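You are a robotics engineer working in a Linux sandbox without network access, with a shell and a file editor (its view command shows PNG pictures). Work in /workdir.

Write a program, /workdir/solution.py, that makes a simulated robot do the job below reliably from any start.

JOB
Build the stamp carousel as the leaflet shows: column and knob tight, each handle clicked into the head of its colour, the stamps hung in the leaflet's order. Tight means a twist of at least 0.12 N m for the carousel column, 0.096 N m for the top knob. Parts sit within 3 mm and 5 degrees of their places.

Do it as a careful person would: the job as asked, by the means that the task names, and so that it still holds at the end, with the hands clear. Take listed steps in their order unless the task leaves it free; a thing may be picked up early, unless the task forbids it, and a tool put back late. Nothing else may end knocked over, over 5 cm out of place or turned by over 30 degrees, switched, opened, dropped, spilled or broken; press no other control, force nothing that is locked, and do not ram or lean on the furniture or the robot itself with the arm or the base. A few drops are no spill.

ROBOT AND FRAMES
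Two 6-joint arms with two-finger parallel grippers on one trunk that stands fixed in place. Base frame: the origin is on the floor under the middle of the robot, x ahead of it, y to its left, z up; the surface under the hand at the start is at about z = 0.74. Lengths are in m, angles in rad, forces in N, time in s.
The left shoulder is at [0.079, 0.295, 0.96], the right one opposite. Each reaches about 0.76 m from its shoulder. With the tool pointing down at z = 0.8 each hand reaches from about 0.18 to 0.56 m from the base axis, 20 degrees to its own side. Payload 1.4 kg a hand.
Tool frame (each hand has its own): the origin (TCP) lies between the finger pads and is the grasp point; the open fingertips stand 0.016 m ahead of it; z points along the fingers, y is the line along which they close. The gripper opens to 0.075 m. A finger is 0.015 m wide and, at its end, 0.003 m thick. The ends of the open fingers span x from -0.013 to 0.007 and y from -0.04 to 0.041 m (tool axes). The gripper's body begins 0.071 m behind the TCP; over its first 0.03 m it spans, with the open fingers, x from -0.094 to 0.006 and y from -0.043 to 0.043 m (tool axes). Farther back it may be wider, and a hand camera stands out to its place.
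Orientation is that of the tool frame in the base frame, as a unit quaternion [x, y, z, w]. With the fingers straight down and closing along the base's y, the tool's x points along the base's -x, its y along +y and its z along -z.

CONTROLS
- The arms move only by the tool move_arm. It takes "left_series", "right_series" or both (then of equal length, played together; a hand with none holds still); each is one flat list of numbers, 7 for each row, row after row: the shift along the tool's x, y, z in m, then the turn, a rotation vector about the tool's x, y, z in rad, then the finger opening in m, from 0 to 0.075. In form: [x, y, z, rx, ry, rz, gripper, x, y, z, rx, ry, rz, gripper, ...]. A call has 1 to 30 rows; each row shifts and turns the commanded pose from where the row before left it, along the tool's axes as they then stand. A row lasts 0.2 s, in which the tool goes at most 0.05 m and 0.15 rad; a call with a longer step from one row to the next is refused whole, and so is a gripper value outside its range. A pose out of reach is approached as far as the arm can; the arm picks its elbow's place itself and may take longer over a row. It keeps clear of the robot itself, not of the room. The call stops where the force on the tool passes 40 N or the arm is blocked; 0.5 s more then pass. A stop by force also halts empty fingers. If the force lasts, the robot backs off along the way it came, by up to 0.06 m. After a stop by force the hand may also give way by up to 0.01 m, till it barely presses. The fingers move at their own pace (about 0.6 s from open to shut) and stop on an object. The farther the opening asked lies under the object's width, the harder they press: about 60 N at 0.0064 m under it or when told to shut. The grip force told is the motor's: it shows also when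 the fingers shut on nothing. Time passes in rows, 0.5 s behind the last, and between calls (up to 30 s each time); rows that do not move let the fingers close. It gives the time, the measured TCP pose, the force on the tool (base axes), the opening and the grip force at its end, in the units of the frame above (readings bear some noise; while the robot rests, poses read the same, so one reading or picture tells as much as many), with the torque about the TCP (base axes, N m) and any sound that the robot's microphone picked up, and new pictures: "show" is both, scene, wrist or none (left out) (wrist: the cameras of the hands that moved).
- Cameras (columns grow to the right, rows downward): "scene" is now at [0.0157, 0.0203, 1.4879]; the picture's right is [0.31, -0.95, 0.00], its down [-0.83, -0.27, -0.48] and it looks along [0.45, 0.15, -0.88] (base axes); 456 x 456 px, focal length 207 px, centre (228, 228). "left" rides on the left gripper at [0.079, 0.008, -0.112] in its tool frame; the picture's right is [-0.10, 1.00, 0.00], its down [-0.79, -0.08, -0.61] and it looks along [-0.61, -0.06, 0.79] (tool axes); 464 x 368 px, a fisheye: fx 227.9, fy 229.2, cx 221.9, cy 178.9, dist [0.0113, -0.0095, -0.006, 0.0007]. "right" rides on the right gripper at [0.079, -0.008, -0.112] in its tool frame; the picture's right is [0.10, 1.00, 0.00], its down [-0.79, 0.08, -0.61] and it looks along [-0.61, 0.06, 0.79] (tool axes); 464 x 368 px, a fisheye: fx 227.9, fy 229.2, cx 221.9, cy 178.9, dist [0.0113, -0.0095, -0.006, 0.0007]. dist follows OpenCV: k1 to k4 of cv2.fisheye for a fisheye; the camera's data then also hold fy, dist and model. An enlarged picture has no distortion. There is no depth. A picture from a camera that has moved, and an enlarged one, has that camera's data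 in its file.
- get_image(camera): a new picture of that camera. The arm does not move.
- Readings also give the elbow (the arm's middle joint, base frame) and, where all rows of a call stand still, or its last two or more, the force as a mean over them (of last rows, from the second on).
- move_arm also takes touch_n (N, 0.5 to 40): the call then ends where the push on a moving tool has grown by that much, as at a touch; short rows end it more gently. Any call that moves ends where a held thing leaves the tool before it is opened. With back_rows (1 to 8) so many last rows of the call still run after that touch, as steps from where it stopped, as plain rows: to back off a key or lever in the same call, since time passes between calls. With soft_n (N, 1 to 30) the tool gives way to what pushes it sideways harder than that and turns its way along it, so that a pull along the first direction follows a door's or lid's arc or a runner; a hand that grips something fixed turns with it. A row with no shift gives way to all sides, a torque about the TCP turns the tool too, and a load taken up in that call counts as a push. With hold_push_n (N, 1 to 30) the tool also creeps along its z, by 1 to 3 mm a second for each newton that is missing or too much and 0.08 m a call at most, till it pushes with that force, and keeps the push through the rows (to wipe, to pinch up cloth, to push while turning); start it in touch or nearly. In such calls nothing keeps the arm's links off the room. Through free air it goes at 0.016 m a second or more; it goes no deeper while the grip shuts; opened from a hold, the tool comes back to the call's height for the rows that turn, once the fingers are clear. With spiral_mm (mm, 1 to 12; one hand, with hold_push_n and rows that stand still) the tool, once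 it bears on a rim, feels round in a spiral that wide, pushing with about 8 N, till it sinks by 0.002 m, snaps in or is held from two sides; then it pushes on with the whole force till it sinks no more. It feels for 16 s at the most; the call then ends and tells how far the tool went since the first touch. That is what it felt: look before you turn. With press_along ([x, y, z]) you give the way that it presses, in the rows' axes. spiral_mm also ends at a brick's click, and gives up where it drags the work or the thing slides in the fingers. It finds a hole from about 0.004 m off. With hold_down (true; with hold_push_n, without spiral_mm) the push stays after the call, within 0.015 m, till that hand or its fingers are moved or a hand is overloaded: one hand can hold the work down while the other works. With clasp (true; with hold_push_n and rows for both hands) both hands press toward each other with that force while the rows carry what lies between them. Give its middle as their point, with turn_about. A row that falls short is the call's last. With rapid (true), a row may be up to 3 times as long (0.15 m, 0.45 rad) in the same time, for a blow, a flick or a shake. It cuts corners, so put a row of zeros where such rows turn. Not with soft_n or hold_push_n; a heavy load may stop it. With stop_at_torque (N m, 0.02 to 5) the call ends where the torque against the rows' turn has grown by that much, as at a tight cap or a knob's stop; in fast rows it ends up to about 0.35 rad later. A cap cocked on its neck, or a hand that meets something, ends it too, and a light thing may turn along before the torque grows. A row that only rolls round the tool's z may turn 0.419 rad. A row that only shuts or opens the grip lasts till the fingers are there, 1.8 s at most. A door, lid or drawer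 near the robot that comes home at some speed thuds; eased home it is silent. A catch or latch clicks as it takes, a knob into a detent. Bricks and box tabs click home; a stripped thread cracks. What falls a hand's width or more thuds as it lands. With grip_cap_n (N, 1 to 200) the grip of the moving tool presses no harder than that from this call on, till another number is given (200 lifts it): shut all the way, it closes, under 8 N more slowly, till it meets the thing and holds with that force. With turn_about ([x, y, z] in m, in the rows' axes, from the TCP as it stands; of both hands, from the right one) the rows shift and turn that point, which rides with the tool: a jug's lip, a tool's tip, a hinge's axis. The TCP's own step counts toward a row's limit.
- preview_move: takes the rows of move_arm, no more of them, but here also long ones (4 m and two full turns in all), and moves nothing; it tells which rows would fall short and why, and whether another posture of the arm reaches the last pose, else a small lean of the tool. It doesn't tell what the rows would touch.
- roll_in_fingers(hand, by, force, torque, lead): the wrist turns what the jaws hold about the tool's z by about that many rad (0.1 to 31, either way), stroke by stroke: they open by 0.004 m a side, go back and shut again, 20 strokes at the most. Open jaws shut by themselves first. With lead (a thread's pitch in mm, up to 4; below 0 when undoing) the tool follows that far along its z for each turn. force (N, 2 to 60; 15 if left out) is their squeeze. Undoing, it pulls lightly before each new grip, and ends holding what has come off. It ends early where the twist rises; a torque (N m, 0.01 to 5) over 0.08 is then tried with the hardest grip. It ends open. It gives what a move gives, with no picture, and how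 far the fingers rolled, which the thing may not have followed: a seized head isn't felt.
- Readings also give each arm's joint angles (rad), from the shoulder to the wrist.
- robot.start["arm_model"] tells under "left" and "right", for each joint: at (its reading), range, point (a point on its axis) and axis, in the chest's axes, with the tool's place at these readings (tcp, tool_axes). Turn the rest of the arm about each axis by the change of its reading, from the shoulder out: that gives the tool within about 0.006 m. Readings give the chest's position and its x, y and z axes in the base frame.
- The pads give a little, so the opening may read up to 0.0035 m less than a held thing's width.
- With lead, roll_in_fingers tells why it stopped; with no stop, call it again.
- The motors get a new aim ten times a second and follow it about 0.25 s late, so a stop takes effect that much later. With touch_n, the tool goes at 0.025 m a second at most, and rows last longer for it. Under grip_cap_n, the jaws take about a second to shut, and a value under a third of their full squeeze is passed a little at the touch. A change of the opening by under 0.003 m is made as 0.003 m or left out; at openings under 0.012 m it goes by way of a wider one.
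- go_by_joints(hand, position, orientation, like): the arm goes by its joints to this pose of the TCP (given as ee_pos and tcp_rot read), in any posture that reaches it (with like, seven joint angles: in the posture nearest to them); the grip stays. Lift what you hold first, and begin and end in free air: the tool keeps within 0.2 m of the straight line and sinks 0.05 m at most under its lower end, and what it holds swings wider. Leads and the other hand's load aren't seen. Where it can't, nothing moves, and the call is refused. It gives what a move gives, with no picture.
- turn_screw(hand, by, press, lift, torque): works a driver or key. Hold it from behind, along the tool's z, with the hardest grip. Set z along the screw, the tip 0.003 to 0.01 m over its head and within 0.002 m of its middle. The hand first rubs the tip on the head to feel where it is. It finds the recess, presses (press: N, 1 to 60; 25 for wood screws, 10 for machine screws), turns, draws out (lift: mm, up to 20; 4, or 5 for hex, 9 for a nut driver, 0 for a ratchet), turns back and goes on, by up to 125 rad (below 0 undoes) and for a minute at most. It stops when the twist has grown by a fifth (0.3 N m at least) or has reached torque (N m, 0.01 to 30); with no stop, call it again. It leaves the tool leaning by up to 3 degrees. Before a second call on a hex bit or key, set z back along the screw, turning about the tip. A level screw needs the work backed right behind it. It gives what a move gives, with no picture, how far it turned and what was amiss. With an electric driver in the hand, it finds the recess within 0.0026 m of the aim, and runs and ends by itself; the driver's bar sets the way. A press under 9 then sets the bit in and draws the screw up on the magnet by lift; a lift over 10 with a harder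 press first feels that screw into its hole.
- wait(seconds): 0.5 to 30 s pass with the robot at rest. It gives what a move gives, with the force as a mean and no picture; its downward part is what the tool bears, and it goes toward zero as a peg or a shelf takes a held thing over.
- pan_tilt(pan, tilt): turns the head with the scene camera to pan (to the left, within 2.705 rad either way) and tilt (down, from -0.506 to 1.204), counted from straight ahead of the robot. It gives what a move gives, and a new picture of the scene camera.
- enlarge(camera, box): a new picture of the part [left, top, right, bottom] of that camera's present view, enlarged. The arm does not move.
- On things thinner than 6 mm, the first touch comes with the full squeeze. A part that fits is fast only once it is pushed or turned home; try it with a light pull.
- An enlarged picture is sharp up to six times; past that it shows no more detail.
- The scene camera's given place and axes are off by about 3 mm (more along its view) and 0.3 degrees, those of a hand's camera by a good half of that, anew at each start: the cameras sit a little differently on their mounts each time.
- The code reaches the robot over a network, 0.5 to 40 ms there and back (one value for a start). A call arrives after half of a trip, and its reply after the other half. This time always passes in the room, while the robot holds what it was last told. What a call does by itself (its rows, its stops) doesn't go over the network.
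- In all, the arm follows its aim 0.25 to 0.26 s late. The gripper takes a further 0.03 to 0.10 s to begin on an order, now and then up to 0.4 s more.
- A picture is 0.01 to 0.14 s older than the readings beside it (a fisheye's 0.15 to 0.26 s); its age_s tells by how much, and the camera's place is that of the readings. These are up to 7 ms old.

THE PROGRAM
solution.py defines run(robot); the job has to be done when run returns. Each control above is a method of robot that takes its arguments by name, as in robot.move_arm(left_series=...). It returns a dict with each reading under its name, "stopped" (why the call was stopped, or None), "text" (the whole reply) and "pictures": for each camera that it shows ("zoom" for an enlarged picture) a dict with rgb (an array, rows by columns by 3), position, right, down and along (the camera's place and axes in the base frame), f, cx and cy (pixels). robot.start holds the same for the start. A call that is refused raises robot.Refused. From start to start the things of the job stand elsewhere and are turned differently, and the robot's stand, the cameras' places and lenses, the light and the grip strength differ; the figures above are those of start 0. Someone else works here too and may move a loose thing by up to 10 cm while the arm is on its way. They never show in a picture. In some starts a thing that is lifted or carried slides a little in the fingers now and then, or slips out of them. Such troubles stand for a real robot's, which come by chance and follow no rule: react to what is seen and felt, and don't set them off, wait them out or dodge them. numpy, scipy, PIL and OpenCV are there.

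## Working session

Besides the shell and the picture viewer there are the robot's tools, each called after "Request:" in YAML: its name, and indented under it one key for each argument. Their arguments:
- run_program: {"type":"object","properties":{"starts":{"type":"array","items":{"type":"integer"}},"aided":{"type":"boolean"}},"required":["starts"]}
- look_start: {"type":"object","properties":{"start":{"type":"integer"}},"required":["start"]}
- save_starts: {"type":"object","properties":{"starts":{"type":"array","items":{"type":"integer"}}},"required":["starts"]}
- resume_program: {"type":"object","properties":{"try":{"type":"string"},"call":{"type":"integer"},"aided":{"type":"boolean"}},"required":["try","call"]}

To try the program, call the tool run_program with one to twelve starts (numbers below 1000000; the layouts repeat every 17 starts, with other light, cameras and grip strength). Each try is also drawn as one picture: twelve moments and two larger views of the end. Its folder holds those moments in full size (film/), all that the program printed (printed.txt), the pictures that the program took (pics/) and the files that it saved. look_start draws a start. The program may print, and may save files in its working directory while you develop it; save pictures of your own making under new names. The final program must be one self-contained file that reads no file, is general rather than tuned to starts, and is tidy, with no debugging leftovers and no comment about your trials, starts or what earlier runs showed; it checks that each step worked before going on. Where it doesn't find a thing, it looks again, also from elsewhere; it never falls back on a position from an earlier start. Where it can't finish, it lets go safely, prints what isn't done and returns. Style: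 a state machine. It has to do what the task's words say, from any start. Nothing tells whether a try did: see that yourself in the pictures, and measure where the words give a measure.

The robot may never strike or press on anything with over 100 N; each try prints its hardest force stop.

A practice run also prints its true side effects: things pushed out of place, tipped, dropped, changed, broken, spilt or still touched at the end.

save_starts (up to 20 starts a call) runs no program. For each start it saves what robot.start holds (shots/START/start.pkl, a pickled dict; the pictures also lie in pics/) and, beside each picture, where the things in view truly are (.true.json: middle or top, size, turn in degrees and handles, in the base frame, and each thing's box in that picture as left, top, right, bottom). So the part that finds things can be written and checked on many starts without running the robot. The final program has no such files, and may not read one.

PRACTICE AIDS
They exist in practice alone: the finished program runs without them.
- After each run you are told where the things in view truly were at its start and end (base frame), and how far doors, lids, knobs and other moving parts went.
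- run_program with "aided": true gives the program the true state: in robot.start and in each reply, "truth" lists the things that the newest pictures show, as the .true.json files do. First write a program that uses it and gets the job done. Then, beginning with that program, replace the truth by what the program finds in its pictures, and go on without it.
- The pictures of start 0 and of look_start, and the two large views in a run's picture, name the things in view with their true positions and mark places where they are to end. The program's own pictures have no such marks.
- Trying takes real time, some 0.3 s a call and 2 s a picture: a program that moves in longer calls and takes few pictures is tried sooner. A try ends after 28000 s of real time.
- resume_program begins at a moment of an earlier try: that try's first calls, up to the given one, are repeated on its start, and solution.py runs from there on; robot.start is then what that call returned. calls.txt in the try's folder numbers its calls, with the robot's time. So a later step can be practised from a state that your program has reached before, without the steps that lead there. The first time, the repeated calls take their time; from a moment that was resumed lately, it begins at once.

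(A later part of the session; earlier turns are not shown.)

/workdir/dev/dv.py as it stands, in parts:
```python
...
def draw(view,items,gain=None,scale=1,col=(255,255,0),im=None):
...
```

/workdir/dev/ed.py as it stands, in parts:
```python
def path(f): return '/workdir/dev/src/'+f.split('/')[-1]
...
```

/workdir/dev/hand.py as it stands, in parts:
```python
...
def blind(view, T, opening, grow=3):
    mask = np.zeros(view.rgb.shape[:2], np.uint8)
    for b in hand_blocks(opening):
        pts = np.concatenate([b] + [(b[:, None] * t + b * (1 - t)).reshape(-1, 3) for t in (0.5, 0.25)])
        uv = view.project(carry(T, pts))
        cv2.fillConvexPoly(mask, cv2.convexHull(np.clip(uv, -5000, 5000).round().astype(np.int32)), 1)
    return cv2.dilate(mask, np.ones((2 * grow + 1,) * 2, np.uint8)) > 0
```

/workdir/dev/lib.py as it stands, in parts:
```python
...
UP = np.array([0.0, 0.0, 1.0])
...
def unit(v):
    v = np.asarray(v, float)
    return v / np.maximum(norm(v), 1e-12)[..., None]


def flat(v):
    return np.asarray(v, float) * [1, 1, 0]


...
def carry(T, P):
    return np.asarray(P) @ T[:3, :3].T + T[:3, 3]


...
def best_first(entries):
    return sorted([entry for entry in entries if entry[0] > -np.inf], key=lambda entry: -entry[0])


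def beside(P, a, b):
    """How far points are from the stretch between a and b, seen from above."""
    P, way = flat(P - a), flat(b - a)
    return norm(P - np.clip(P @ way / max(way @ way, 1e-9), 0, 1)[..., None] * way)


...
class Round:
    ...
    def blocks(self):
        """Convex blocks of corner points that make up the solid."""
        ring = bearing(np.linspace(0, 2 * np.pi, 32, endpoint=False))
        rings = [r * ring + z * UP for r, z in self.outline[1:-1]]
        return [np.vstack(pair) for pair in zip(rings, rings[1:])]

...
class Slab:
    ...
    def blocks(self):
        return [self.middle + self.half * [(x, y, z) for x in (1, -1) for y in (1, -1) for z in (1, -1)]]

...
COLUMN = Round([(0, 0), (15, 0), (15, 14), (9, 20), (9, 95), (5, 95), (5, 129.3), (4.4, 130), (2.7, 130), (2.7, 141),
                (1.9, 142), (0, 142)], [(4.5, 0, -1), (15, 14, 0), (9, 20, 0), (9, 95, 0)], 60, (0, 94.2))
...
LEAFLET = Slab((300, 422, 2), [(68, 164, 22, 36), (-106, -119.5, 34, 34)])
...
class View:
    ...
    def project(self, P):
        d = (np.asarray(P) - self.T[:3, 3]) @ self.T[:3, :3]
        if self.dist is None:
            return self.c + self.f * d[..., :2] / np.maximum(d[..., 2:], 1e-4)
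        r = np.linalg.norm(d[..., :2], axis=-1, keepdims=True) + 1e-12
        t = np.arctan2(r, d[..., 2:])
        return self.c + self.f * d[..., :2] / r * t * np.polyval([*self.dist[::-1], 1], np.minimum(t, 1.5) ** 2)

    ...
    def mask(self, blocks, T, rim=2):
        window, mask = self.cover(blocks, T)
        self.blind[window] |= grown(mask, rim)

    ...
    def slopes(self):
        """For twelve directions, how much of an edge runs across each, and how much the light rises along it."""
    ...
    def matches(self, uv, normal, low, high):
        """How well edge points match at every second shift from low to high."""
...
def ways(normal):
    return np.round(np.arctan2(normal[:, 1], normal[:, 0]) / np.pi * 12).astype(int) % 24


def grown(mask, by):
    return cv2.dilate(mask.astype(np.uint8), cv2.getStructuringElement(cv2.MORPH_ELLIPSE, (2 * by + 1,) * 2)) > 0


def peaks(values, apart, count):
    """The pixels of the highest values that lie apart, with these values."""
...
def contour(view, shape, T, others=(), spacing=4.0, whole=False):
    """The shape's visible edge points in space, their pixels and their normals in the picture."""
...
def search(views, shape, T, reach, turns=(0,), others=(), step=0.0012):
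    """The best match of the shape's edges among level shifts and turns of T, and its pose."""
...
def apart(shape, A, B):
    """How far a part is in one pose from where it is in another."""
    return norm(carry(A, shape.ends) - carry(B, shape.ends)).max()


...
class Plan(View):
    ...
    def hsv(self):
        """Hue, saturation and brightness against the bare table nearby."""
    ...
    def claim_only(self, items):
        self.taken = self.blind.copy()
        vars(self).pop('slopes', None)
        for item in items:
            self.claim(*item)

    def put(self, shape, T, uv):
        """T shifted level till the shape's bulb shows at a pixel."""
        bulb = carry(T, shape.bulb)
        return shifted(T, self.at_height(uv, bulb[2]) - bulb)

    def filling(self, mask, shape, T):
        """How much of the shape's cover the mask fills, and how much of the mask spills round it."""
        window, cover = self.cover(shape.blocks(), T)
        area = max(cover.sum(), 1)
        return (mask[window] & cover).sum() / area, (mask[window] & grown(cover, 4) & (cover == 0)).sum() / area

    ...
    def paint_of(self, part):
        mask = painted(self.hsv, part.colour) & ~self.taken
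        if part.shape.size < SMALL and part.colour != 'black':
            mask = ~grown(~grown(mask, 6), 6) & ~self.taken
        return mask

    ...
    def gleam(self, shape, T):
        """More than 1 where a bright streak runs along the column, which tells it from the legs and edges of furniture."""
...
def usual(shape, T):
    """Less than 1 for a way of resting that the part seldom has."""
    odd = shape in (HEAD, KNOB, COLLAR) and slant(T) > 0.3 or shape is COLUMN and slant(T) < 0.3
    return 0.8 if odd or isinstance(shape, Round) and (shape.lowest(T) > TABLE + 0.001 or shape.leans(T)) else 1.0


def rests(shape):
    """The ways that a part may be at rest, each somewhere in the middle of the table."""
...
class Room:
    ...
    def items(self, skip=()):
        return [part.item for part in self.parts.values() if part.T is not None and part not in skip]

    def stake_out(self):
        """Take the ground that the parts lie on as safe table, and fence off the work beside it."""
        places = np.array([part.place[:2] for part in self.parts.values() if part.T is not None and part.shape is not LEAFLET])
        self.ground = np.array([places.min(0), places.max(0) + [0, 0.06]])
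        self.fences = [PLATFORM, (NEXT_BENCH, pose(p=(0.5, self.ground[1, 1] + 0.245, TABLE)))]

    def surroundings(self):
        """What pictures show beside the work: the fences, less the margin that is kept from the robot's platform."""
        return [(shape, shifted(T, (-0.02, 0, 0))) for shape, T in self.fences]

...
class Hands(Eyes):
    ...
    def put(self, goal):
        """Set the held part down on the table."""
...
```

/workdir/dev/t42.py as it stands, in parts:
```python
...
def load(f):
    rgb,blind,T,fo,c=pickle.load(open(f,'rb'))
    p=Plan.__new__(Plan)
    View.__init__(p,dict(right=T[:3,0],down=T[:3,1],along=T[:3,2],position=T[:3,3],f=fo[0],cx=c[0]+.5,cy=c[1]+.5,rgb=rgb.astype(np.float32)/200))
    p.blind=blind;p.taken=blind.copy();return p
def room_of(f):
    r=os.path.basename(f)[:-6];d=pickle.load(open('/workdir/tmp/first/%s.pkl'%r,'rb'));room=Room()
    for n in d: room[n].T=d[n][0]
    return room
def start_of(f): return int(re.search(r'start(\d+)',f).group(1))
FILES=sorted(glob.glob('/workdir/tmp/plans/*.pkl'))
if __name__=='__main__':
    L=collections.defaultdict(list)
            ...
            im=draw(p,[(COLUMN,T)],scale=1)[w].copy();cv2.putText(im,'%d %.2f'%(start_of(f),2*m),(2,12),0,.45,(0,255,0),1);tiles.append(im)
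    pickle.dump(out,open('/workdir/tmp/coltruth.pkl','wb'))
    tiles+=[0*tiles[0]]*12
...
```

View /workdir/tmp/k.png

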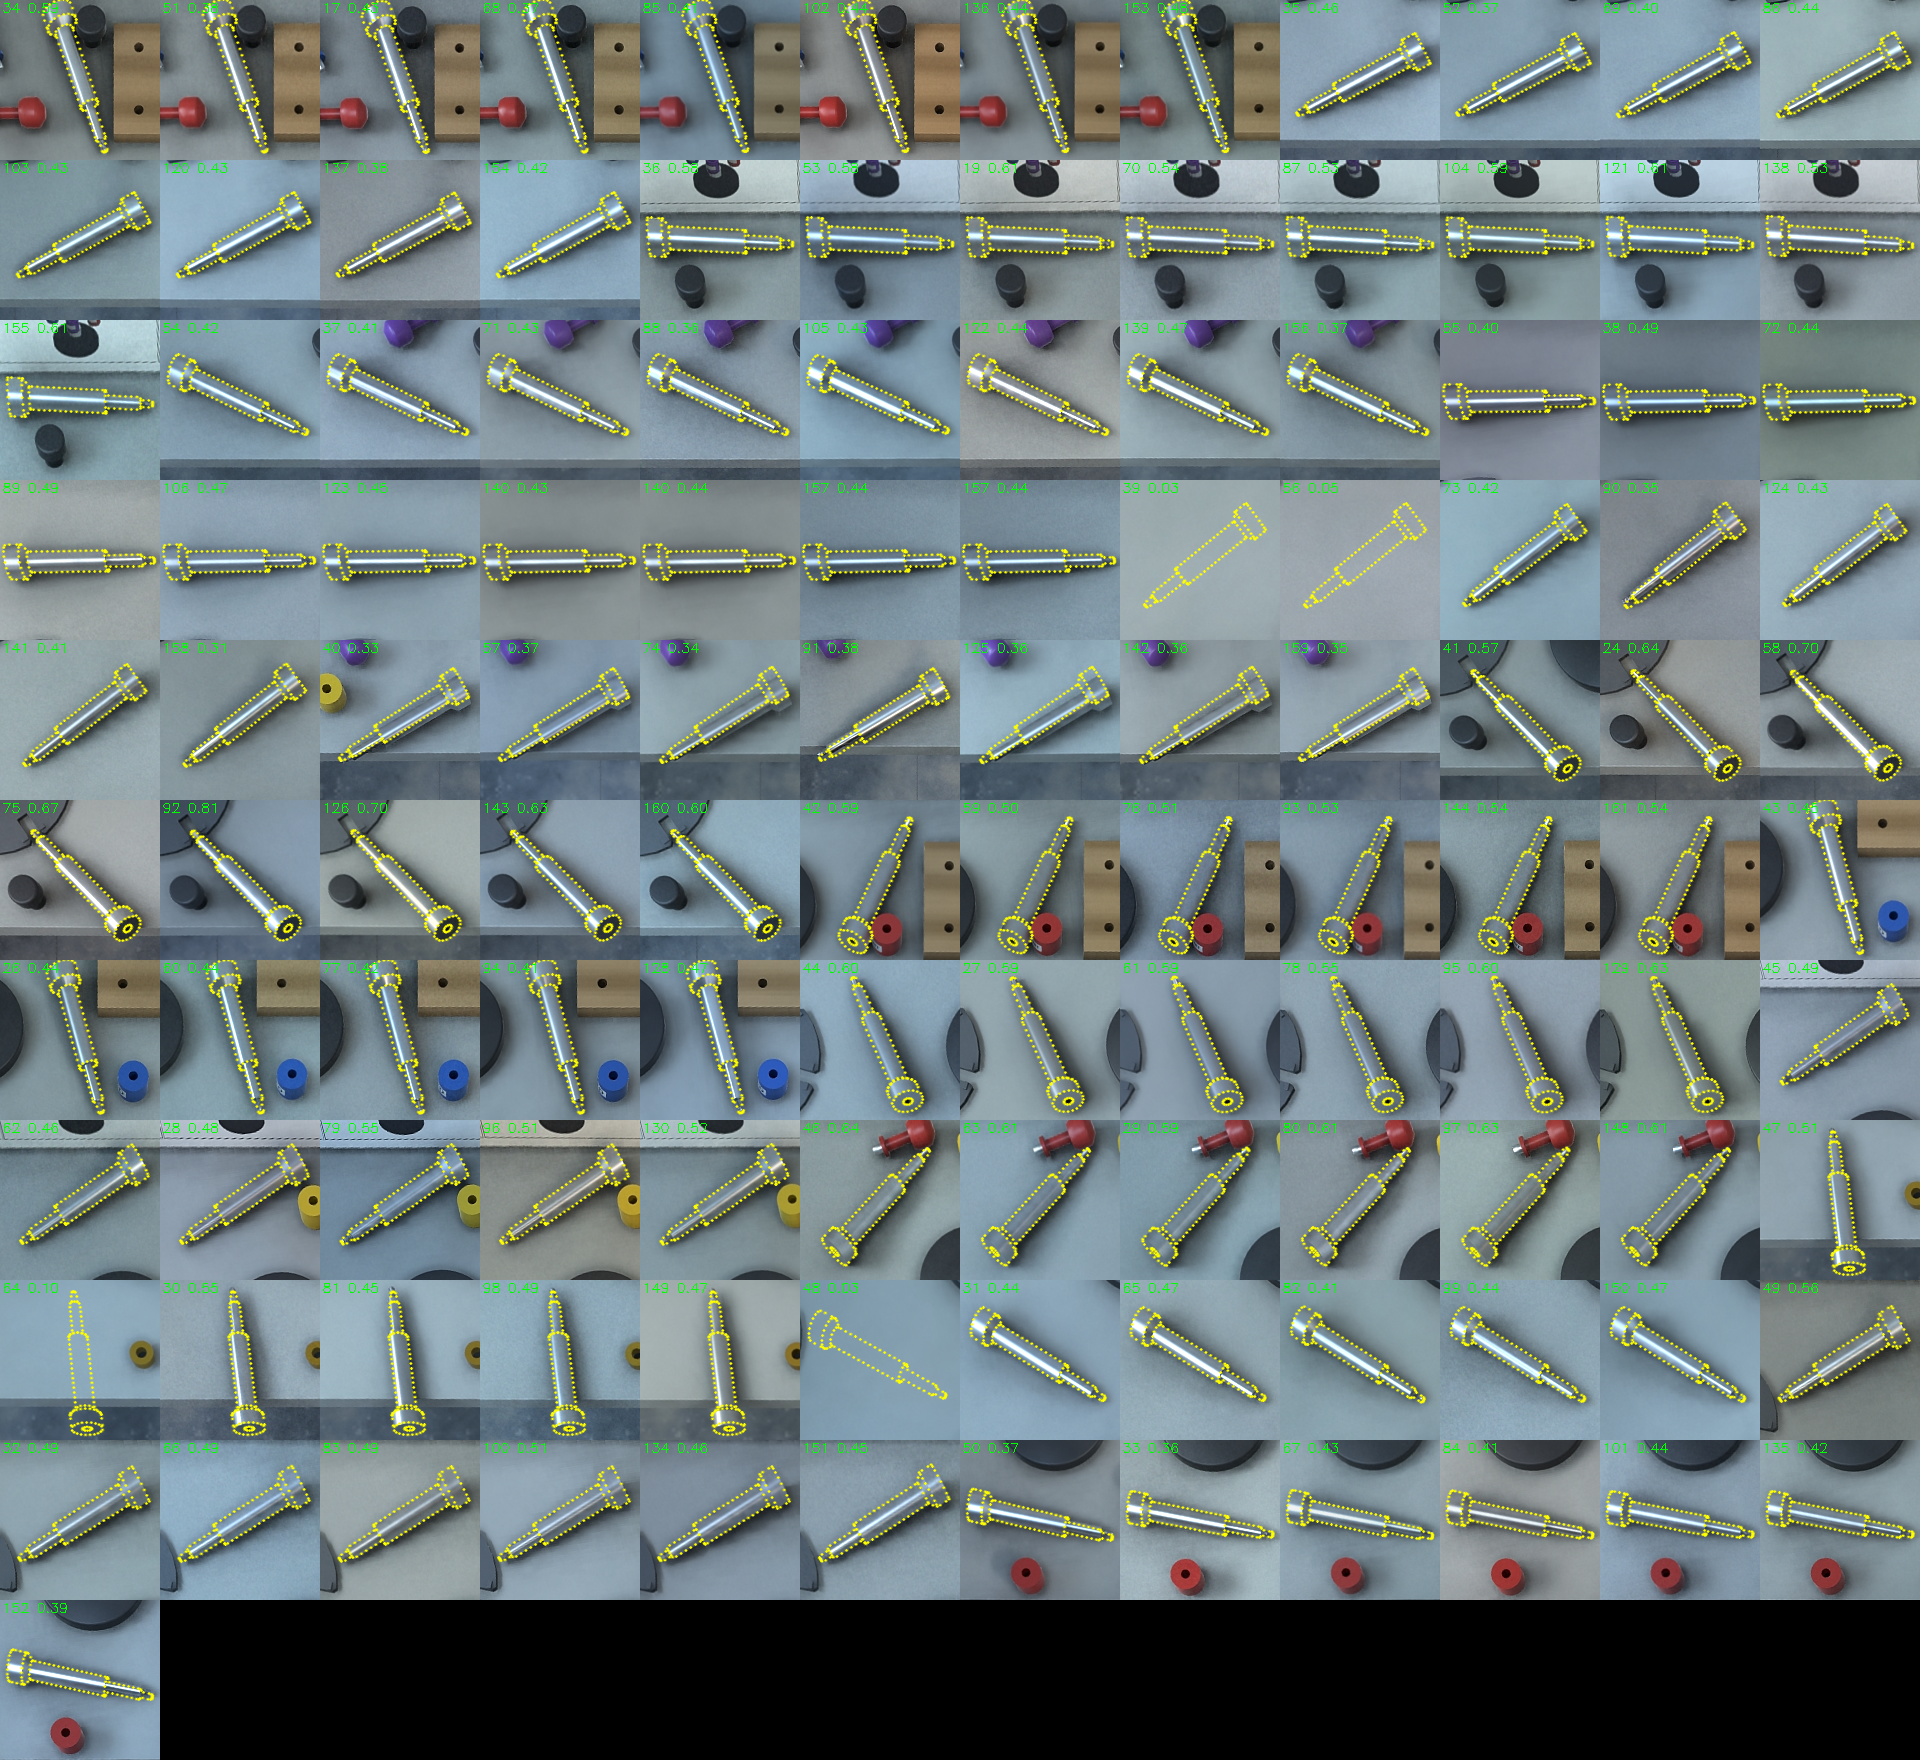

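```bash
cd /workdir/dev; cat > t43.py <<'E'
"""rank of the true column among the candidates: present cue and others"""
from t42 import *
TR=pickle.load(open('/workdir/tmp/coltruth.pkl','rb'))
def setup(f):
    p=load(f);room=room_of(f);col=room['column'];o=room.items([col])
    if not f.endswith('_0.pkl'): room.stake_out()
    p.claim_only(o+(room.surroundings() if room.ground is not None else []))
    return p,room,col,o
def good(f): return not(re.search(r'start(39|56|64|48)_1',f) or f.endswith('157_8.pkl'))
def near(T,G):
    d=carry(T,COLUMN.bulb)-carry(G,COLUMN.bulb)
    return np.abs(d[:2]).max()<0.013 and T[:3,2]@G[:3,2]>np.cos(.09)
def maps(self,shape,T):
    _, uv, normal = contour(self, shape, T, spacing=5, whole=True)
    at = self.project(carry(T, shape.bulb)).round().astype(int)
    long, wide = np.linalg.svd(uv - uv.mean(0), full_matrices=False)[2]
    side = np.where(np.abs(normal @ long) > 0.6, 0, np.sign((uv - uv.mean(0)) @ wide))
    return [self.matches(uv[side == k], normal[side == k], -at, self.size - 1 - at) for k in (-1, 0, 1)]
if __name__=='__main__':
  k,n=map(int,sys.argv[1:3]);out={}
  for f in [f for f in FILES if good(f)][::-1][k::n]:
    p,room,col,o=setup(f);mask=p.paint_of(col)
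    inner = np.pad(mask[60:-60, 80:-80], [(60, 60), (80, 80)])
    share=cv2.blur(inner.astype(np.float32), (31, 31))[::2, ::2]
    spots = p.project([T[:3, 3] for other, T in o if other is not LEAFLET]).astype(np.int32)
    away = cv2.distanceTransform(cv2.fillConvexPoly(np.ones_like(mask, np.uint8), cv2.convexHull(spots), 0), cv2.DIST_L2, 3)
    far=1/(1 + (away[::2, ::2] * p.PIXEL / 0.12) ** 4)
    F=collections.defaultdict(list)
    for T in rests(COLUMN):
        a,s,b=maps(p,COLUMN,T)
        prod=(a.clip(.01)*s.clip(.01)*b.clip(.01))**(1/3)
        mean=np.sqrt(((a+b)/2).clip(.01)*s.clip(.01))
        for name,m in (('now',prod*share**2*far),('prod1',prod*np.minimum(share/.7,1)**2*far),('mean',mean*share**2*far),('mean1',mean*np.minimum(share/.7,1)**2*far),('step1',(2*s+(a+b)/2)*np.minimum(share/.7,1)**2*far)):
            F[name]+=[(merit,p.put(COLUMN,T,2*spot)) for spot,merit in peaks(m,12,3)]
    out[f]={name:next((i for i,(_,T) in enumerate(best_first(v)) if near(T,TR[f])),999) for name,v in F.items()}
    u,v=p.project(carry(TR[f],COLUMN.bulb)).astype(int)//2
    print(os.path.basename(f),start_of(f)%17,out[f],'share %.2f far %.2f'%(share[v,u],far[v,u]),flush=True)
E
(python3 t43.py 0 2 > ../tmp/r0.txt & python3 t43.py 1 2 > ../tmp/r1.txt & sleep 540); cat ../tmp/r0.txt ../tmp/r1.txt | wc -l; cat ../tmp/r0.txt ../tmp/r1.txt | grep -vE "'now': [0-9],.*'prod1': [0-9],.*'mean': [0-9],.*'mean1': [0-9],.*'step1': [0-9]\}" | sort -k2 -n
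```

```text
243
056_start51_1.pkl 0 {'now': 3, 'prod1': 0, 'mean': 10, 'mean1': 0, 'step1': 2} share 0.81 far 1.00
058_start68_0.pkl 0 {'now': 2, 'prod1': 0, 'mean': 19, 'mean1': 0, 'step1': 4} share 0.80 far 1.00
058_start68_1.pkl 0 {'now': 2, 'prod1': 0, 'mean': 18, 'mean1': 0, 'step1': 5} share 0.80 far 1.00
067_start103_0.pkl 1 {'now': 2, 'prod1': 1, 'mean': 19, 'mean1': 4, 'step1': 7} share 0.92 far 0.91
067_start103_1.pkl 1 {'now': 1, 'prod1': 0, 'mean': 14, 'mean1': 3, 'step1': 6} share 0.91 far 0.91
071_start137_0.pkl 1 {'now': 15, 'prod1': 17, 'mean': 7, 'mean1': 13, 'step1': 17} share 0.91 far 0.91
071_start137_1.pkl 1 {'now': 3, 'prod1': 9, 'mean': 6, 'mean1': 6, 'step1': 16} share 0.91 far 0.91
056_start55_0.pkl 4 {'now': 999, 'prod1': 0, 'mean': 999, 'mean1': 999, 'step1': 999} share 0.85 far 0.58
056_start55_1.pkl 4 {'now': 999, 'prod1': 0, 'mean': 999, 'mean1': 999, 'step1': 999} share 0.84 far 0.58
058_start38_0.pkl 4 {'now': 41, 'prod1': 1, 'mean': 999, 'mean1': 999, 'step1': 999} share 0.87 far 0.55
058_start38_1.pkl 4 {'now': 40, 'prod1': 5, 'mean': 999, 'mean1': 999, 'step1': 999} share 0.87 far 0.55
063_start72_0.pkl 4 {'now': 64, 'prod1': 12, 'mean': 999, 'mean1': 999, 'step1': 999} share 0.84 far 0.57
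063_start72_1.pkl 4 {'now': 999, 'prod1': 11, 'mean': 999, 'mean1': 999, 'step1': 999} share 0.84 far 0.57
064_start89_0.pkl 4 {'now': 16, 'prod1': 3, 'mean': 999, 'mean1': 999, 'step1': 999} share 0.89 far 0.55
064_start89_1.pkl 4 {'now': 14, 'prod1': 1, 'mean': 999, 'mean1': 999, 'step1': 999} share 0.89 far 0.55
067_start106_0.pkl 4 {'now': 1, 'prod1': 0, 'mean': 999, 'mean1': 999, 'step1': 999} share 0.90 far 0.56
067_start106_1.pkl 4 {'now': 2, 'prod1': 0, 'mean': 999, 'mean1': 999, 'step1': 999} share 0.89 far 0.56
070_start123_0.pkl 4 {'now': 12, 'prod1': 0, 'mean': 999, 'mean1': 999, 'step1': 999} share 0.90 far 0.55
070_start123_1.pkl 4 {'now': 10, 'prod1': 0, 'mean': 999, 'mean1': 999, 'step1': 999} share 0.90 far 0.55
071_start140_0.pkl 4 {'now': 17, 'prod1': 7, 'mean': 999, 'mean1': 41, 'step1': 999} share 0.93 far 0.55
071_start140_1.pkl 4 {'now': 16, 'prod1': 5, 'mean': 999, 'mean1': 999, 'step1': 999} share 0.92 far 0.55
072_start140_0.pkl 4 {'now': 21, 'prod1': 7, 'mean': 999, 'mean1': 999, 'step1': 999} share 0.92 far 0.55
072_start140_1.pkl 4 {'now': 17, 'prod1': 7, 'mean': 999, 'mean1': 999, 'step1': 999} share 0.91 far 0.55
072_start157_0.pkl 4 {'now': 999, 'prod1': 11, 'mean': 999, 'mean1': 999, 'step1': 999} share 0.87 far 0.55
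072_start157_1.pkl 4 {'now': 999, 'prod1': 12, 'mean': 999, 'mean1': 999, 'step1': 999} share 0.87 far 0.55
072_start157_2.pkl 4 {'now': 112, 'prod1': 3, 'mean': 999, 'mean1': 999, 'step1': 999} share 0.89 far 0.53
072_start157_3.pkl 4 {'now': 100, 'prod1': 2, 'mean': 999, 'mean1': 999, 'step1': 999} share 0.89 far 0.53
072_start157_4.pkl 4 {'now': 999, 'prod1': 3, 'mean': 999, 'mean1': 999, 'step1': 999} share 0.89 far 0.53
072_start157_5.pkl 4 {'now': 999, 'prod1': 8, 'mean': 999, 'mean1': 999, 'step1': 999} share 0.89 far 0.53
072_start157_6.pkl 4 {'now': 142, 'prod1': 11, 'mean': 999, 'mean1': 999, 'step1': 999} share 0.89 far 0.53
072_start157_7.pkl 4 {'now': 71, 'prod1': 1, 'mean': 999, 'mean1': 999, 'step1': 999} share 0.89 far 0.53
073_start157_0.pkl 4 {'now': 999, 'prod1': 6, 'mean': 999, 'mean1': 999, 'step1': 999} share 0.87 far 0.55
073_start157_1.pkl 4 {'now': 999, 'prod1': 8, 'mean': 999, 'mean1': 999, 'step1': 999} share 0.87 far 0.55
064_start90_0.pkl 5 {'now': 3, 'prod1': 0, 'mean': 20, 'mean1': 1, 'step1': 3} share 0.90 far 1.00
064_start90_1.pkl 5 {'now': 3, 'prod1': 0, 'mean': 18, 'mean1': 2, 'step1': 3} share 0.90 far 1.00
072_start158_1.pkl 5 {'now': 1, 'prod1': 22, 'mean': 4, 'mean1': 0, 'step1': 39} share 0.91 far 1.00
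052_start40_1.pkl 6 {'now': 5, 'prod1': 5, 'mean': 15, 'mean1': 14, 'step1': 24} share 0.97 far 1.00
063_start74_0.pkl 6 {'now': 0, 'prod1': 1, 'mean': 10, 'mean1': 4, 'step1': 6} share 0.96 far 1.00
063_start74_1.pkl 6 {'now': 0, 'prod1': 1, 'mean': 12, 'mean1': 4, 'step1': 6} share 0.95 far 1.00
052_start47_0.pkl 13 {'now': 0, 'prod1': 0, 'mean': 12, 'mean1': 2, 'step1': 6} share 0.84 far 0.93
052_start47_1.pkl 13 {'now': 0, 'prod1': 0, 'mean': 13, 'mean1': 2, 'step1': 6} share 0.84 far 0.93
056_start64_0.pkl 13 {'now': 0, 'prod1': 0, 'mean': 14, 'mean1': 1, 'step1': 6} share 0.81 far 0.93
057_start30_0.pkl 13 {'now': 0, 'prod1': 0, 'mean': 14, 'mean1': 1, 'step1': 5} share 0.81 far 0.93
057_start30_1.pkl 13 {'now': 0, 'prod1': 0, 'mean': 16, 'mean1': 1, 'step1': 4} share 0.82 far 0.93
063_start81_0.pkl 13 {'now': 0, 'prod1': 0, 'mean': 28, 'mean1': 2, 'step1': 4} share 0.76 far 0.93
063_start81_1.pkl 13 {'now': 0, 'prod1': 0, 'mean': 37, 'mean1': 3, 'step1': 7} share 0.76 far 0.93
064_start98_0.pkl 13 {'now': 3, 'prod1': 0, 'mean': 30, 'mean1': 2, 'step1': 7} share 0.79 far 0.93
064_start98_1.pkl 13 {'now': 2, 'prod1': 0, 'mean': 19, 'mean1': 2, 'step1': 6} share 0.80 far 0.93
071_start149_0.pkl 13 {'now': 3, 'prod1': 0, 'mean': 20, 'mean1': 2, 'step1': 7} share 0.79 far 0.93
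071_start149_1.pkl 13 {'now': 3, 'prod1': 0, 'mean': 21, 'mean1': 3, 'step1': 7} share 0.79 far 0.93
```

```bash
cd /workdir/dev; cat > t44.py <<'E'
"""features of true and false column candidates"""
from t43 import *
def feats(p,T,o,mask,far):
    match,T=search([p],COLUMN,T,0.013,np.linspace(-.06,.06,7),o)
    fill,_=p.filling(mask,COLUMN,T)
    P,uv,normal=contour(p,COLUMN,T,o,3.0);way=ways(normal)
    step=np.abs(normal@unit(np.subtract(*p.project(carry(T,[0.1*UP,0*UP])))))>0.5
    def edge(shift):
        u,v=np.clip(p.project(P+shift).round().astype(int),0,p.size-1).T;return p.slopes[way%12,0,v,u]
    e=edge(0);ax=unit(flat(T[:3,2])+1e-9)
    side=lambda e:e[~step].sum()/max((~step).sum(),20)
    # lengthwise edges beyond the two ends
    sd=np.cross(UP,ax);w=ways(unit(np.subtract(*p.project([T[:3,3]+.01*sd,T[:3,3]])))[None])[0]%12
    cont=[]
    for a,b in ((-.05,-.018),(.16,.192)):
        Q=carry(T,np.outer(np.linspace(a,b,17),UP))[:,None]+np.outer(np.linspace(-.014,.014,29),sd)
        u,v=np.clip(p.project(Q).round().astype(int),0,p.size-1).T
        cont.append(np.median(p.slopes[w,0,v,u],1).max())
    window,cover=p.cover(COLUMN.blocks(),T)
    big=np.zeros(p.blind.shape,np.uint8);big[window]=cover
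    w2=np.s_[max(window[0].start-20,0):window[0].stop+20,max(window[1].start-20,0):window[1].stop+20]
    ring=grown(big[w2],22)&~grown(big[w2],10)&~p.taken[w2];val=p.hsv[w2][...,2][ring]
    bare=np.mean((np.abs(val-1)<.15)) if len(val) else 0
    u,v=np.clip(p.project(carry(T,COLUMN.bulb)).astype(int),0,p.size-1)
    return dict(T=T,match=match,fill=fill,gleam=p.gleam(COLUMN,T),usual=usual(COLUMN,T),step=e[step].sum()/max(step.sum(),20),side=side(e),cont=cont,bare=bare,away=far[v,u]*.001,n=len(P))
if __name__=='__main__':
  k,n=map(int,sys.argv[1:3]);out={}
  for f in [f for f in FILES if good(f)][::-1][k::n]:
    p,room,col,o=setup(f);mask=p.paint_of(col)
    inner = np.pad(mask[60:-60, 80:-80], [(60, 60), (80, 80)])
    share=np.minimum(cv2.blur(inner.astype(np.float32), (31, 31))[::2, ::2]/.7,1)**2
    spots = p.project([T[:3, 3] for other, T in o if other is not LEAFLET]).astype(np.int32)
    away = cv2.distanceTransform(cv2.fillConvexPoly(np.ones_like(mask, np.uint8), cv2.convexHull(spots), 0), cv2.DIST_L2, 3)
    F=collections.defaultdict(list)
    for T in rests(COLUMN):
        a,s,b=maps(p,COLUMN,T);prod=(a.clip(.01)*s.clip(.01)*b.clip(.01))**(1/3)*share
        for sc in (.12,.2):
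            F[sc]+=[(merit,p.put(COLUMN,T,2*spot)) for spot,merit in peaks(prod/(1+(away[::2,::2]*p.PIXEL/sc)**4),12,3)]
    rows=[];seen={}
    for sc in F:
        for i,(m,T) in enumerate(best_first(F[sc])[:80]):
            key=np.round(T,4).tobytes()
            if key not in seen: seen[key]=feats(p,T,o,mask,away);seen[key]['rank']={};rows.append(seen[key])
            seen[key]['rank'][sc]=i
    out[f]=rows
    pickle.dump(out,open('/workdir/tmp/colfeat%d.pkl'%k,'wb'))
  print('done')
E
(python3 t44.py 0 2 > ../tmp/r0.txt 2>&1 & python3 t44.py 1 2 > ../tmp/r1.txt 2>&1 ; wait); cat ../tmp/r0.txt ../tmp/r1.txt
```

```text
Still running in the background as job /tmp/bash_jobs.1000/7e7dfda52dae (pid 25396).
```

```bash
cd /workdir/dev; cat > t45.py <<'E'
from t43 import *
D={}
for k in (0,1): D.update(pickle.load(open('/workdir/tmp/colfeat%d.pkl'%k,'rb')))
print(len(D))
def kind(r,G):
    d=apart(COLUMN,r['T'],G)
    if d<.012: return 'true'
    return 'near' if beside(carry(r['T'],COLUMN.bulb)[None],*flat(carry(G,COLUMN.ends)))[0]<.025 else 'false'
for f in D:
    for r in D[f]: r['kind']=kind(r,TR[f])
def base(r): return 2*r['match']*min(1,r['fill']/.8)*r['usual']
def report(name,score,sc=.12,show=0):
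    rows=[]
    for f in D:
        R=[r for r in D[f] if sc in r['rank']]
        rows.append((*[max([score(r) for r in R if r['kind']==k],default=0) for k in ('true','near','false')],f))
    A=np.array([r[:3] for r in rows])
    print('%-22s sc %.2f true min %.2f p5 %.2f | false max %.2f p95 %.2f | true/false min %.2f p5 %.2f | true/near min %.2f p5 %.2f'%(name,sc,A[:,0].min(),np.percentile(A[:,0],5),A[:,2].max(),np.percentile(A[:,2],95),(A[:,0]/(A[:,2]+1e-3)).min(),np.percentile(A[:,0]/(A[:,2]+1e-3),5),(A[:,0]/(A[:,1]+1e-3)).min(),np.percentile(A[:,0]/(A[:,1]+1e-3),5)))
    for r in sorted(rows,key=lambda r:r[0]/(max(r[1:3])+1e-3))[:show]: print('    %.2f %.2f %.2f'%r[:3],os.path.basename(r[3]),start_of(r[3])%17)
if __name__=='__main__':
    for sc in (.12,.2):
        report('base',base,sc);report('gleam',lambda r:base(r)*r['gleam'],sc,6)
    np.set_printoptions(precision=2)
    for key in ('match','fill','gleam','step','side','bare','away','n','cmin','cmax'):
        g=lambda r:min(r['cont']) if key=='cmin' else max(r['cont']) if key=='cmax' else r[key]
        out=[]
        for k in ('true','false'):
            v=[g(max(R,key=lambda r:base(r)*r['gleam'])) for R in ([r for r in D[f] if r['kind']==k] for f in D) if R]
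            out.append(np.percentile(v,[0,5,25,50,75,95,100]))
        print(key,*out)
E
python3 t45.py
```

```text
213
base                   sc 0.12 true min 0.31 p5 0.35 | false max 0.39 p95 0.34 | true/false min 0.98 p5 1.19 | true/near min 1.04 p5 1.16
gleam                  sc 0.12 true min 0.50 p5 0.55 | false max 0.52 p95 0.47 | true/false min 1.05 p5 1.44 | true/near min 1.04 p5 1.16
    0.67 0.64 0.28 071_start136_0.pkl 0
    0.50 0.45 0.47 072_start158_1.pkl 5
    0.56 0.45 0.52 058_start52_1.pkl 1
    0.65 0.60 0.28 064_start85_0.pkl 0
    0.71 0.65 0.29 071_start136_1.pkl 0
    0.66 0.60 0.29 064_start85_1.pkl 0
base                   sc 0.20 true min 0.31 p5 0.35 | false max 0.39 p95 0.35 | true/false min 1.04 p5 1.20 | true/near min 1.04 p5 1.16
gleam                  sc 0.20 true min 0.50 p5 0.55 | false max 0.51 p95 0.46 | true/false min 1.13 p5 1.47 | true/near min 1.04 p5 1.16
    0.67 0.64 0.28 071_start136_0.pkl 0
    0.65 0.60 0.36 064_start85_0.pkl 0
    0.71 0.65 0.30 071_start136_1.pkl 0
    0.66 0.60 0.29 064_start85_1.pkl 0
    0.50 0.45 0.41 072_start158_1.pkl 5
    0.59 0.53 0.40 072_start156_1.pkl 3
match [0.16 0.18 0.21 0.22 0.27 0.31 0.4 ] [0.08 0.11 0.13 0.14 0.15 0.17 0.21]
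fill [0.75 0.82 0.95 0.97 0.99 1.   1.  ] [0.62 0.81 0.92 0.98 1.   1.   1.  ]
gleam [1.  1.1 1.6 1.6 1.6 1.6 1.6] [1.   1.   1.   1.   1.41 1.6  1.6 ]
step [0.05 0.07 0.12 0.14 0.18 0.26 0.31] [-0.01  0.02  0.05  0.06  0.08  0.16  0.23]
side [0.23 0.26 0.3  0.32 0.36 0.41 0.45] [0.04 0.14 0.19 0.22 0.25 0.29 0.35]
bare [0.43 0.47 0.57 0.71 0.91 0.97 1.  ] [0.04 0.18 0.36 0.44 0.52 0.74 0.88]
away [0.   0.   0.   0.02 0.05 0.11 0.11] [0.   0.01 0.04 0.07 0.09 0.15 0.18]
n [122. 125. 137. 143. 149. 154. 164.] [110. 135. 149. 151. 160. 173. 176.]
cmin [-0.   -0.    0.    0.01  0.02  0.03  0.05] [-0.03  0.    0.01  0.03  0.52  0.58  0.72]
cmax [0.   0.01 0.02 0.03 0.05 0.24 0.41] [0.   0.02 0.55 0.57 0.66 0.74 0.79]
```

```bash
cd /workdir/dev; sleep 100; cat > t46.py <<'E'
from t45 import *
for sc in (.12,.2):
    report('gleam',lambda r:base(r)*r['gleam'],sc)
    report('cont',lambda r:base(r)*(1-np.mean(r['cont'])),sc)
    report('gleam cont',lambda r:base(r)*r['gleam']*(1-np.mean(r['cont'])),sc,4)
    report('gleam cont1.4',lambda r:base(r)*r['gleam']*(1-1.4*np.mean(r['cont'])),sc)
    report('gleam bare',lambda r:base(r)*r['gleam']*min(1,r['bare']/.55),sc)
    report('gleam cont bare',lambda r:base(r)*r['gleam']*(1-np.mean(r['cont']))*min(1,r['bare']/.55),sc,4)
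sc=lambda r:base(r)*r['gleam']*(1-np.mean(r['cont']))
top=sorted([(sc(r),f,r) for f in D for r in [max([r for r in D[f] if r['kind']=='false'],key=sc)]],key=lambda e:-e[0])
tiles=[];cnt=collections.Counter()
for s,f,r in top:
    cnt[start_of(f)%17]+=1
    if cnt[start_of(f)%17]>1: continue
    p=load(f);T=r['T'];u,v=p.project(carry(T,.07*UP)).astype(int);im=np.pad(draw(p,[(COLUMN,T)],scale=1),[(130,130),(130,130),(0,0)])[v:v+260,u:u+260].copy()
    cv2.putText(im,'%d %.2f g%.1f b%.2f'%(start_of(f),s,r['gleam'],r['bare']),(2,14),0,.5,(0,255,0),1);tiles.append(im)
    if len(tiles)==12: break
cv2.imwrite('/workdir/tmp/k.png',np.vstack([np.hstack(tiles[i:i+6]) for i in (0,6)])[...,::-1])
E
python3 t46.py
```

```text
230
gleam                  sc 0.12 true min 0.50 p5 0.55 | false max 0.52 p95 0.47 | true/false min 1.05 p5 1.41 | true/near min 1.04 p5 1.16
cont                   sc 0.12 true min 0.30 p5 0.34 | false max 0.33 p95 0.30 | true/false min 1.06 p5 1.30 | true/near min 1.04 p5 1.15
gleam cont             sc 0.12 true min 0.49 p5 0.53 | false max 0.50 p95 0.45 | true/false min 1.16 p5 1.54 | true/near min 1.04 p5 1.15
    0.67 0.64 0.20 071_start136_0.pkl 0
    0.64 0.60 0.19 064_start85_0.pkl 0
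    0.49 0.45 0.34 072_start158_1.pkl 5
    0.65 0.59 0.19 064_start85_1.pkl 0
gleam cont1.4          sc 0.12 true min 0.48 p5 0.52 | false max 0.50 p95 0.44 | true/false min 1.18 p5 1.52 | true/near min 1.03 p5 1.15
gleam bare             sc 0.12 true min 0.44 p5 0.53 | false max 0.48 p95 0.41 | true/false min 1.05 p5 1.81 | true/near min 1.04 p5 1.15
gleam cont bare        sc 0.12 true min 0.44 p5 0.51 | false max 0.45 p95 0.31 | true/false min 1.22 p5 2.01 | true/near min 1.04 p5 1.15
    0.67 0.64 0.19 071_start136_0.pkl 0
    0.64 0.60 0.19 064_start85_0.pkl 0
    0.49 0.45 0.32 072_start158_1.pkl 5
    0.65 0.59 0.19 064_start85_1.pkl 0
gleam                  sc 0.20 true min 0.50 p5 0.55 | false max 0.51 p95 0.48 | true/false min 1.13 p5 1.44 | true/near min 1.04 p5 1.15
cont                   sc 0.20 true min 0.30 p5 0.34 | false max 0.33 p95 0.31 | true/false min 1.10 p5 1.30 | true/near min 1.04 p5 1.15
gleam cont             sc 0.20 true min 0.49 p5 0.53 | false max 0.50 p95 0.46 | true/false min 1.17 p5 1.50 | true/near min 1.04 p5 1.15
    0.67 0.64 0.23 071_start136_0.pkl 0
    0.64 0.60 0.19 064_start85_0.pkl 0
    0.49 0.45 0.34 072_start158_1.pkl 5
    0.65 0.59 0.19 064_start85_1.pkl 0
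gleam cont1.4          sc 0.20 true min 0.48 p5 0.52 | false max 0.50 p95 0.45 | true/false min 1.16 p5 1.50 | true/near min 1.03 p5 1.15
gleam bare             sc 0.20 true min 0.44 p5 0.53 | false max 0.48 p95 0.41 | true/false min 1.13 p5 1.62 | true/near min 1.04 p5 1.14
gleam cont bare        sc 0.20 true min 0.44 p5 0.51 | false max 0.47 p95 0.33 | true/false min 1.17 p5 2.01 | true/near min 1.04 p5 1.15
    0.67 0.64 0.19 071_start136_0.pkl 0
    0.64 0.60 0.19 064_start85_0.pkl 0
    0.49 0.45 0.32 072_start158_1.pkl 5
    0.65 0.59 0.19 064_start85_1.pkl 0
```

View /workdir/tmp/k.png

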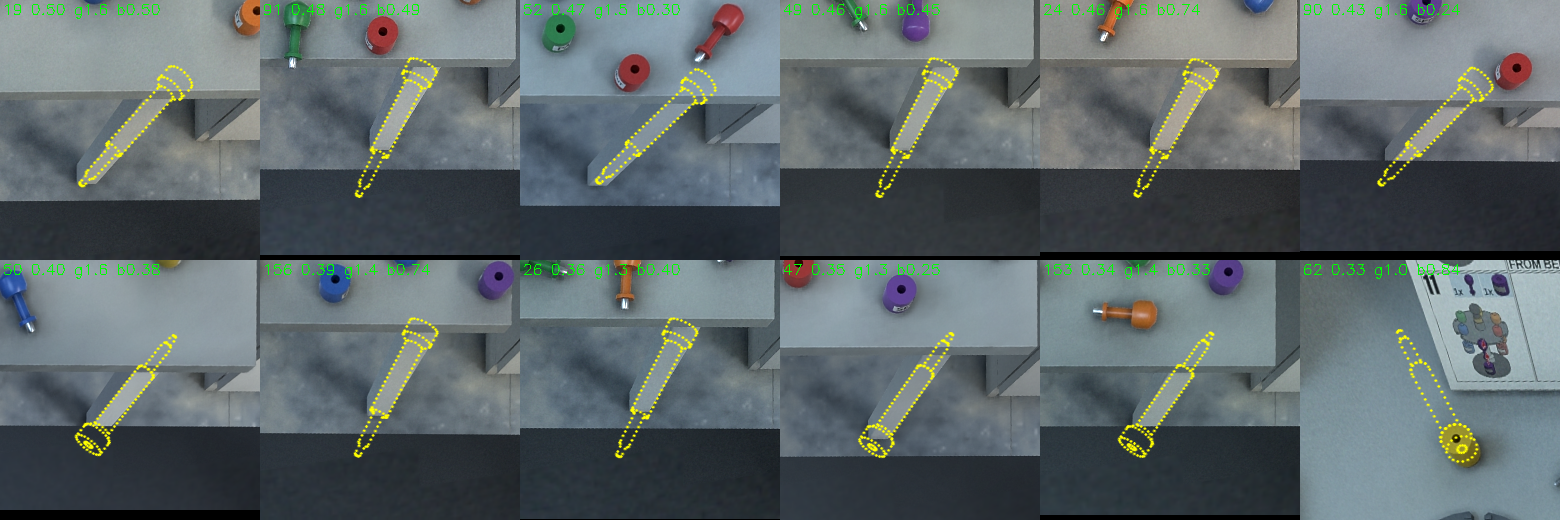

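```bash
cd /workdir/dev; cat > t47.py <<'E'
from t45 import *
k,n=map(int,sys.argv[1:3]);out={}
for f in sorted(D)[k::n]:
    p=load(f);room=room_of(f);o=room.items([room['column']]);x0=min(T[0,3] for s,T in o)
    for r in D[f]:
        T=r['T'];side=unit(np.cross(T[:3,2],p.T[:3,3]-T[:3,3]))
        P=carry(T,np.outer(np.linspace(0.03,0.09,13),UP))[:,None]+np.outer(np.linspace(-0.014,0.014,29),side)
        u,v=np.clip(p.project(P).round().astype(int),0,p.size-1).T
        r['across']=np.median(p.hsv[v,u,2],1);r['dx']=x0-carry(T,COLUMN.bulb)[0]
    out[f]=D[f]
pickle.dump(out,open('/workdir/tmp/colfeatB%d.pkl'%k,'wb'))
E
cat ../tmp/r0.txt ../tmp/r1.txt; (python3 t47.py 0 2 & python3 t47.py 1 2; wait)
cat > t48.py <<'E'
import t45
from t45 import *
for k in (0,1): D.update(pickle.load(open('/workdir/tmp/colfeatB%d.pkl'%k,'rb')))
def streak(r,w):
    a=r['across'];return max(a[k]/max(a[k-w],a[k+w],.01) for k in range(9,20))
c=lambda r:1-np.mean(r['cont'])
np.set_printoptions(precision=2)
if __name__=='__main__':
  for name,g in (('dx',lambda r:r['dx']),('s3',lambda r:streak(r,3)),('s4',lambda r:streak(r,4)),('s5',lambda r:streak(r,5))):
    print(name,*[np.percentile([g(max(R,key=lambda r:base(r)*r['gleam']*c(r))) for R in ([r for r in D[f] if r['kind']==k] for f in D) if R],[0,5,25,50,75,95,100]) for k in ('true','false')])
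  for w in (3,4,5):
    for lo,hi in ((1.03,1.2),(1.05,1.3),(1.1,1.4)):
        report('w%d %.2f %.2f'%(w,lo,hi),lambda r:base(r)*np.interp(streak(r,w),[lo,hi],[1,1.6])*c(r),.2)
  for d in (.04,.05,.06): report('dx %.2f'%d,lambda r:base(r)*r['gleam']*c(r)/(1+(max(r['dx'],0)/d)**4),.2)
E
python3 t48.py
```

```text
233
233
235Traceback (most recent call last):
  File "/workdir/dev/t48.py", line 10, in <module>
    print(name,*[np.percentile([g(max(R,key=lambda r:base(r)*r['gleam']*c(r))) for R in ([r for r in D[f] if r['kind']==k] for f in D) if R],[0,5,25,50,75,95,100]) for k in ('true','false')])
                                ~^^^^^^^^^^^^^^^^^^^^^^^^^^^^^^^^^^^^^^^^^^^^^
  File "/workdir/dev/t48.py", line 9, in <lambda>
    for name,g in (('dx',lambda r:r['dx']),('s3',lambda r:streak(r,3)),('s4',lambda r:streak(r,4)),('s5',lambda r:streak(r,5))):
                                  ~^^^^^^
KeyError: 'dx'
```

```bash
cd /workdir/dev; while pgrep -f t44.py >/dev/null; do sleep 3; done; (python3 t47.py 0 2 & python3 t47.py 1 2; wait); python3 t48.py
```

```text
244
244
244
dx [-0.3  -0.29 -0.24 -0.2  -0.05 -0.02  0.02] [-0.58 -0.33 -0.07  0.02  0.07  0.1   0.11]
s3 [0.99 1.04 1.25 1.42 1.67 1.86 2.04] [0.95 0.99 1.   1.   1.01 1.03 1.14]
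s4 [1.01 1.05 1.39 1.64 1.85 2.08 2.3 ] [0.93 0.98 1.   1.01 1.01 1.04 1.22]
s5 [1.03 1.08 1.46 1.76 2.   2.21 2.38] [0.9  0.97 1.   1.01 1.01 1.05 1.29]
w3 1.03 1.20           sc 0.20 true min 0.42 p5 0.51 | false max 0.33 p95 0.31 | true/false min 1.39 p5 1.98 | true/near min 0.95 p5 1.15
w3 1.05 1.30           sc 0.20 true min 0.38 p5 0.50 | false max 0.33 p95 0.31 | true/false min 1.26 p5 1.89 | true/near min 0.89 p5 1.14
w3 1.10 1.40           sc 0.20 true min 0.34 p5 0.49 | false max 0.33 p95 0.31 | true/false min 1.17 p5 1.83 | true/near min 0.92 p5 1.13
w4 1.03 1.20           sc 0.20 true min 0.48 p5 0.53 | false max 0.33 p95 0.31 | true/false min 1.71 p5 2.02 | true/near min 1.04 p5 1.16
w4 1.05 1.30           sc 0.20 true min 0.46 p5 0.52 | false max 0.33 p95 0.31 | true/false min 1.71 p5 1.98 | true/near min 1.04 p5 1.16
w4 1.10 1.40           sc 0.20 true min 0.40 p5 0.51 | false max 0.33 p95 0.31 | true/false min 1.56 p5 1.91 | true/near min 1.06 p5 1.15
w5 1.03 1.20           sc 0.20 true min 0.48 p5 0.54 | false max 0.33 p95 0.31 | true/false min 1.71 p5 1.96 | true/near min 1.04 p5 1.15
w5 1.05 1.30           sc 0.20 true min 0.48 p5 0.53 | false max 0.33 p95 0.31 | true/false min 1.71 p5 2.01 | true/near min 1.04 p5 1.16
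w5 1.10 1.40           sc 0.20 true min 0.48 p5 0.52 | false max 0.33 p95 0.31 | true/false min 1.71 p5 1.98 | true/near min 1.04 p5 1.16
dx 0.04                sc 0.20 true min 0.48 p5 0.52 | false max 0.37 p95 0.28 | true/false min 1.32 p5 2.10 | true/near min 1.04 p5 1.15
dx 0.05                sc 0.20 true min 0.48 p5 0.52 | false max 0.40 p95 0.30 | true/false min 1.25 p5 1.99 | true/near min 1.04 p5 1.15
dx 0.06                sc 0.20 true min 0.48 p5 0.52 | false max 0.41 p95 0.31 | true/false min 1.23 p5 1.96 | true/near min 1.04 p5 1.15
```

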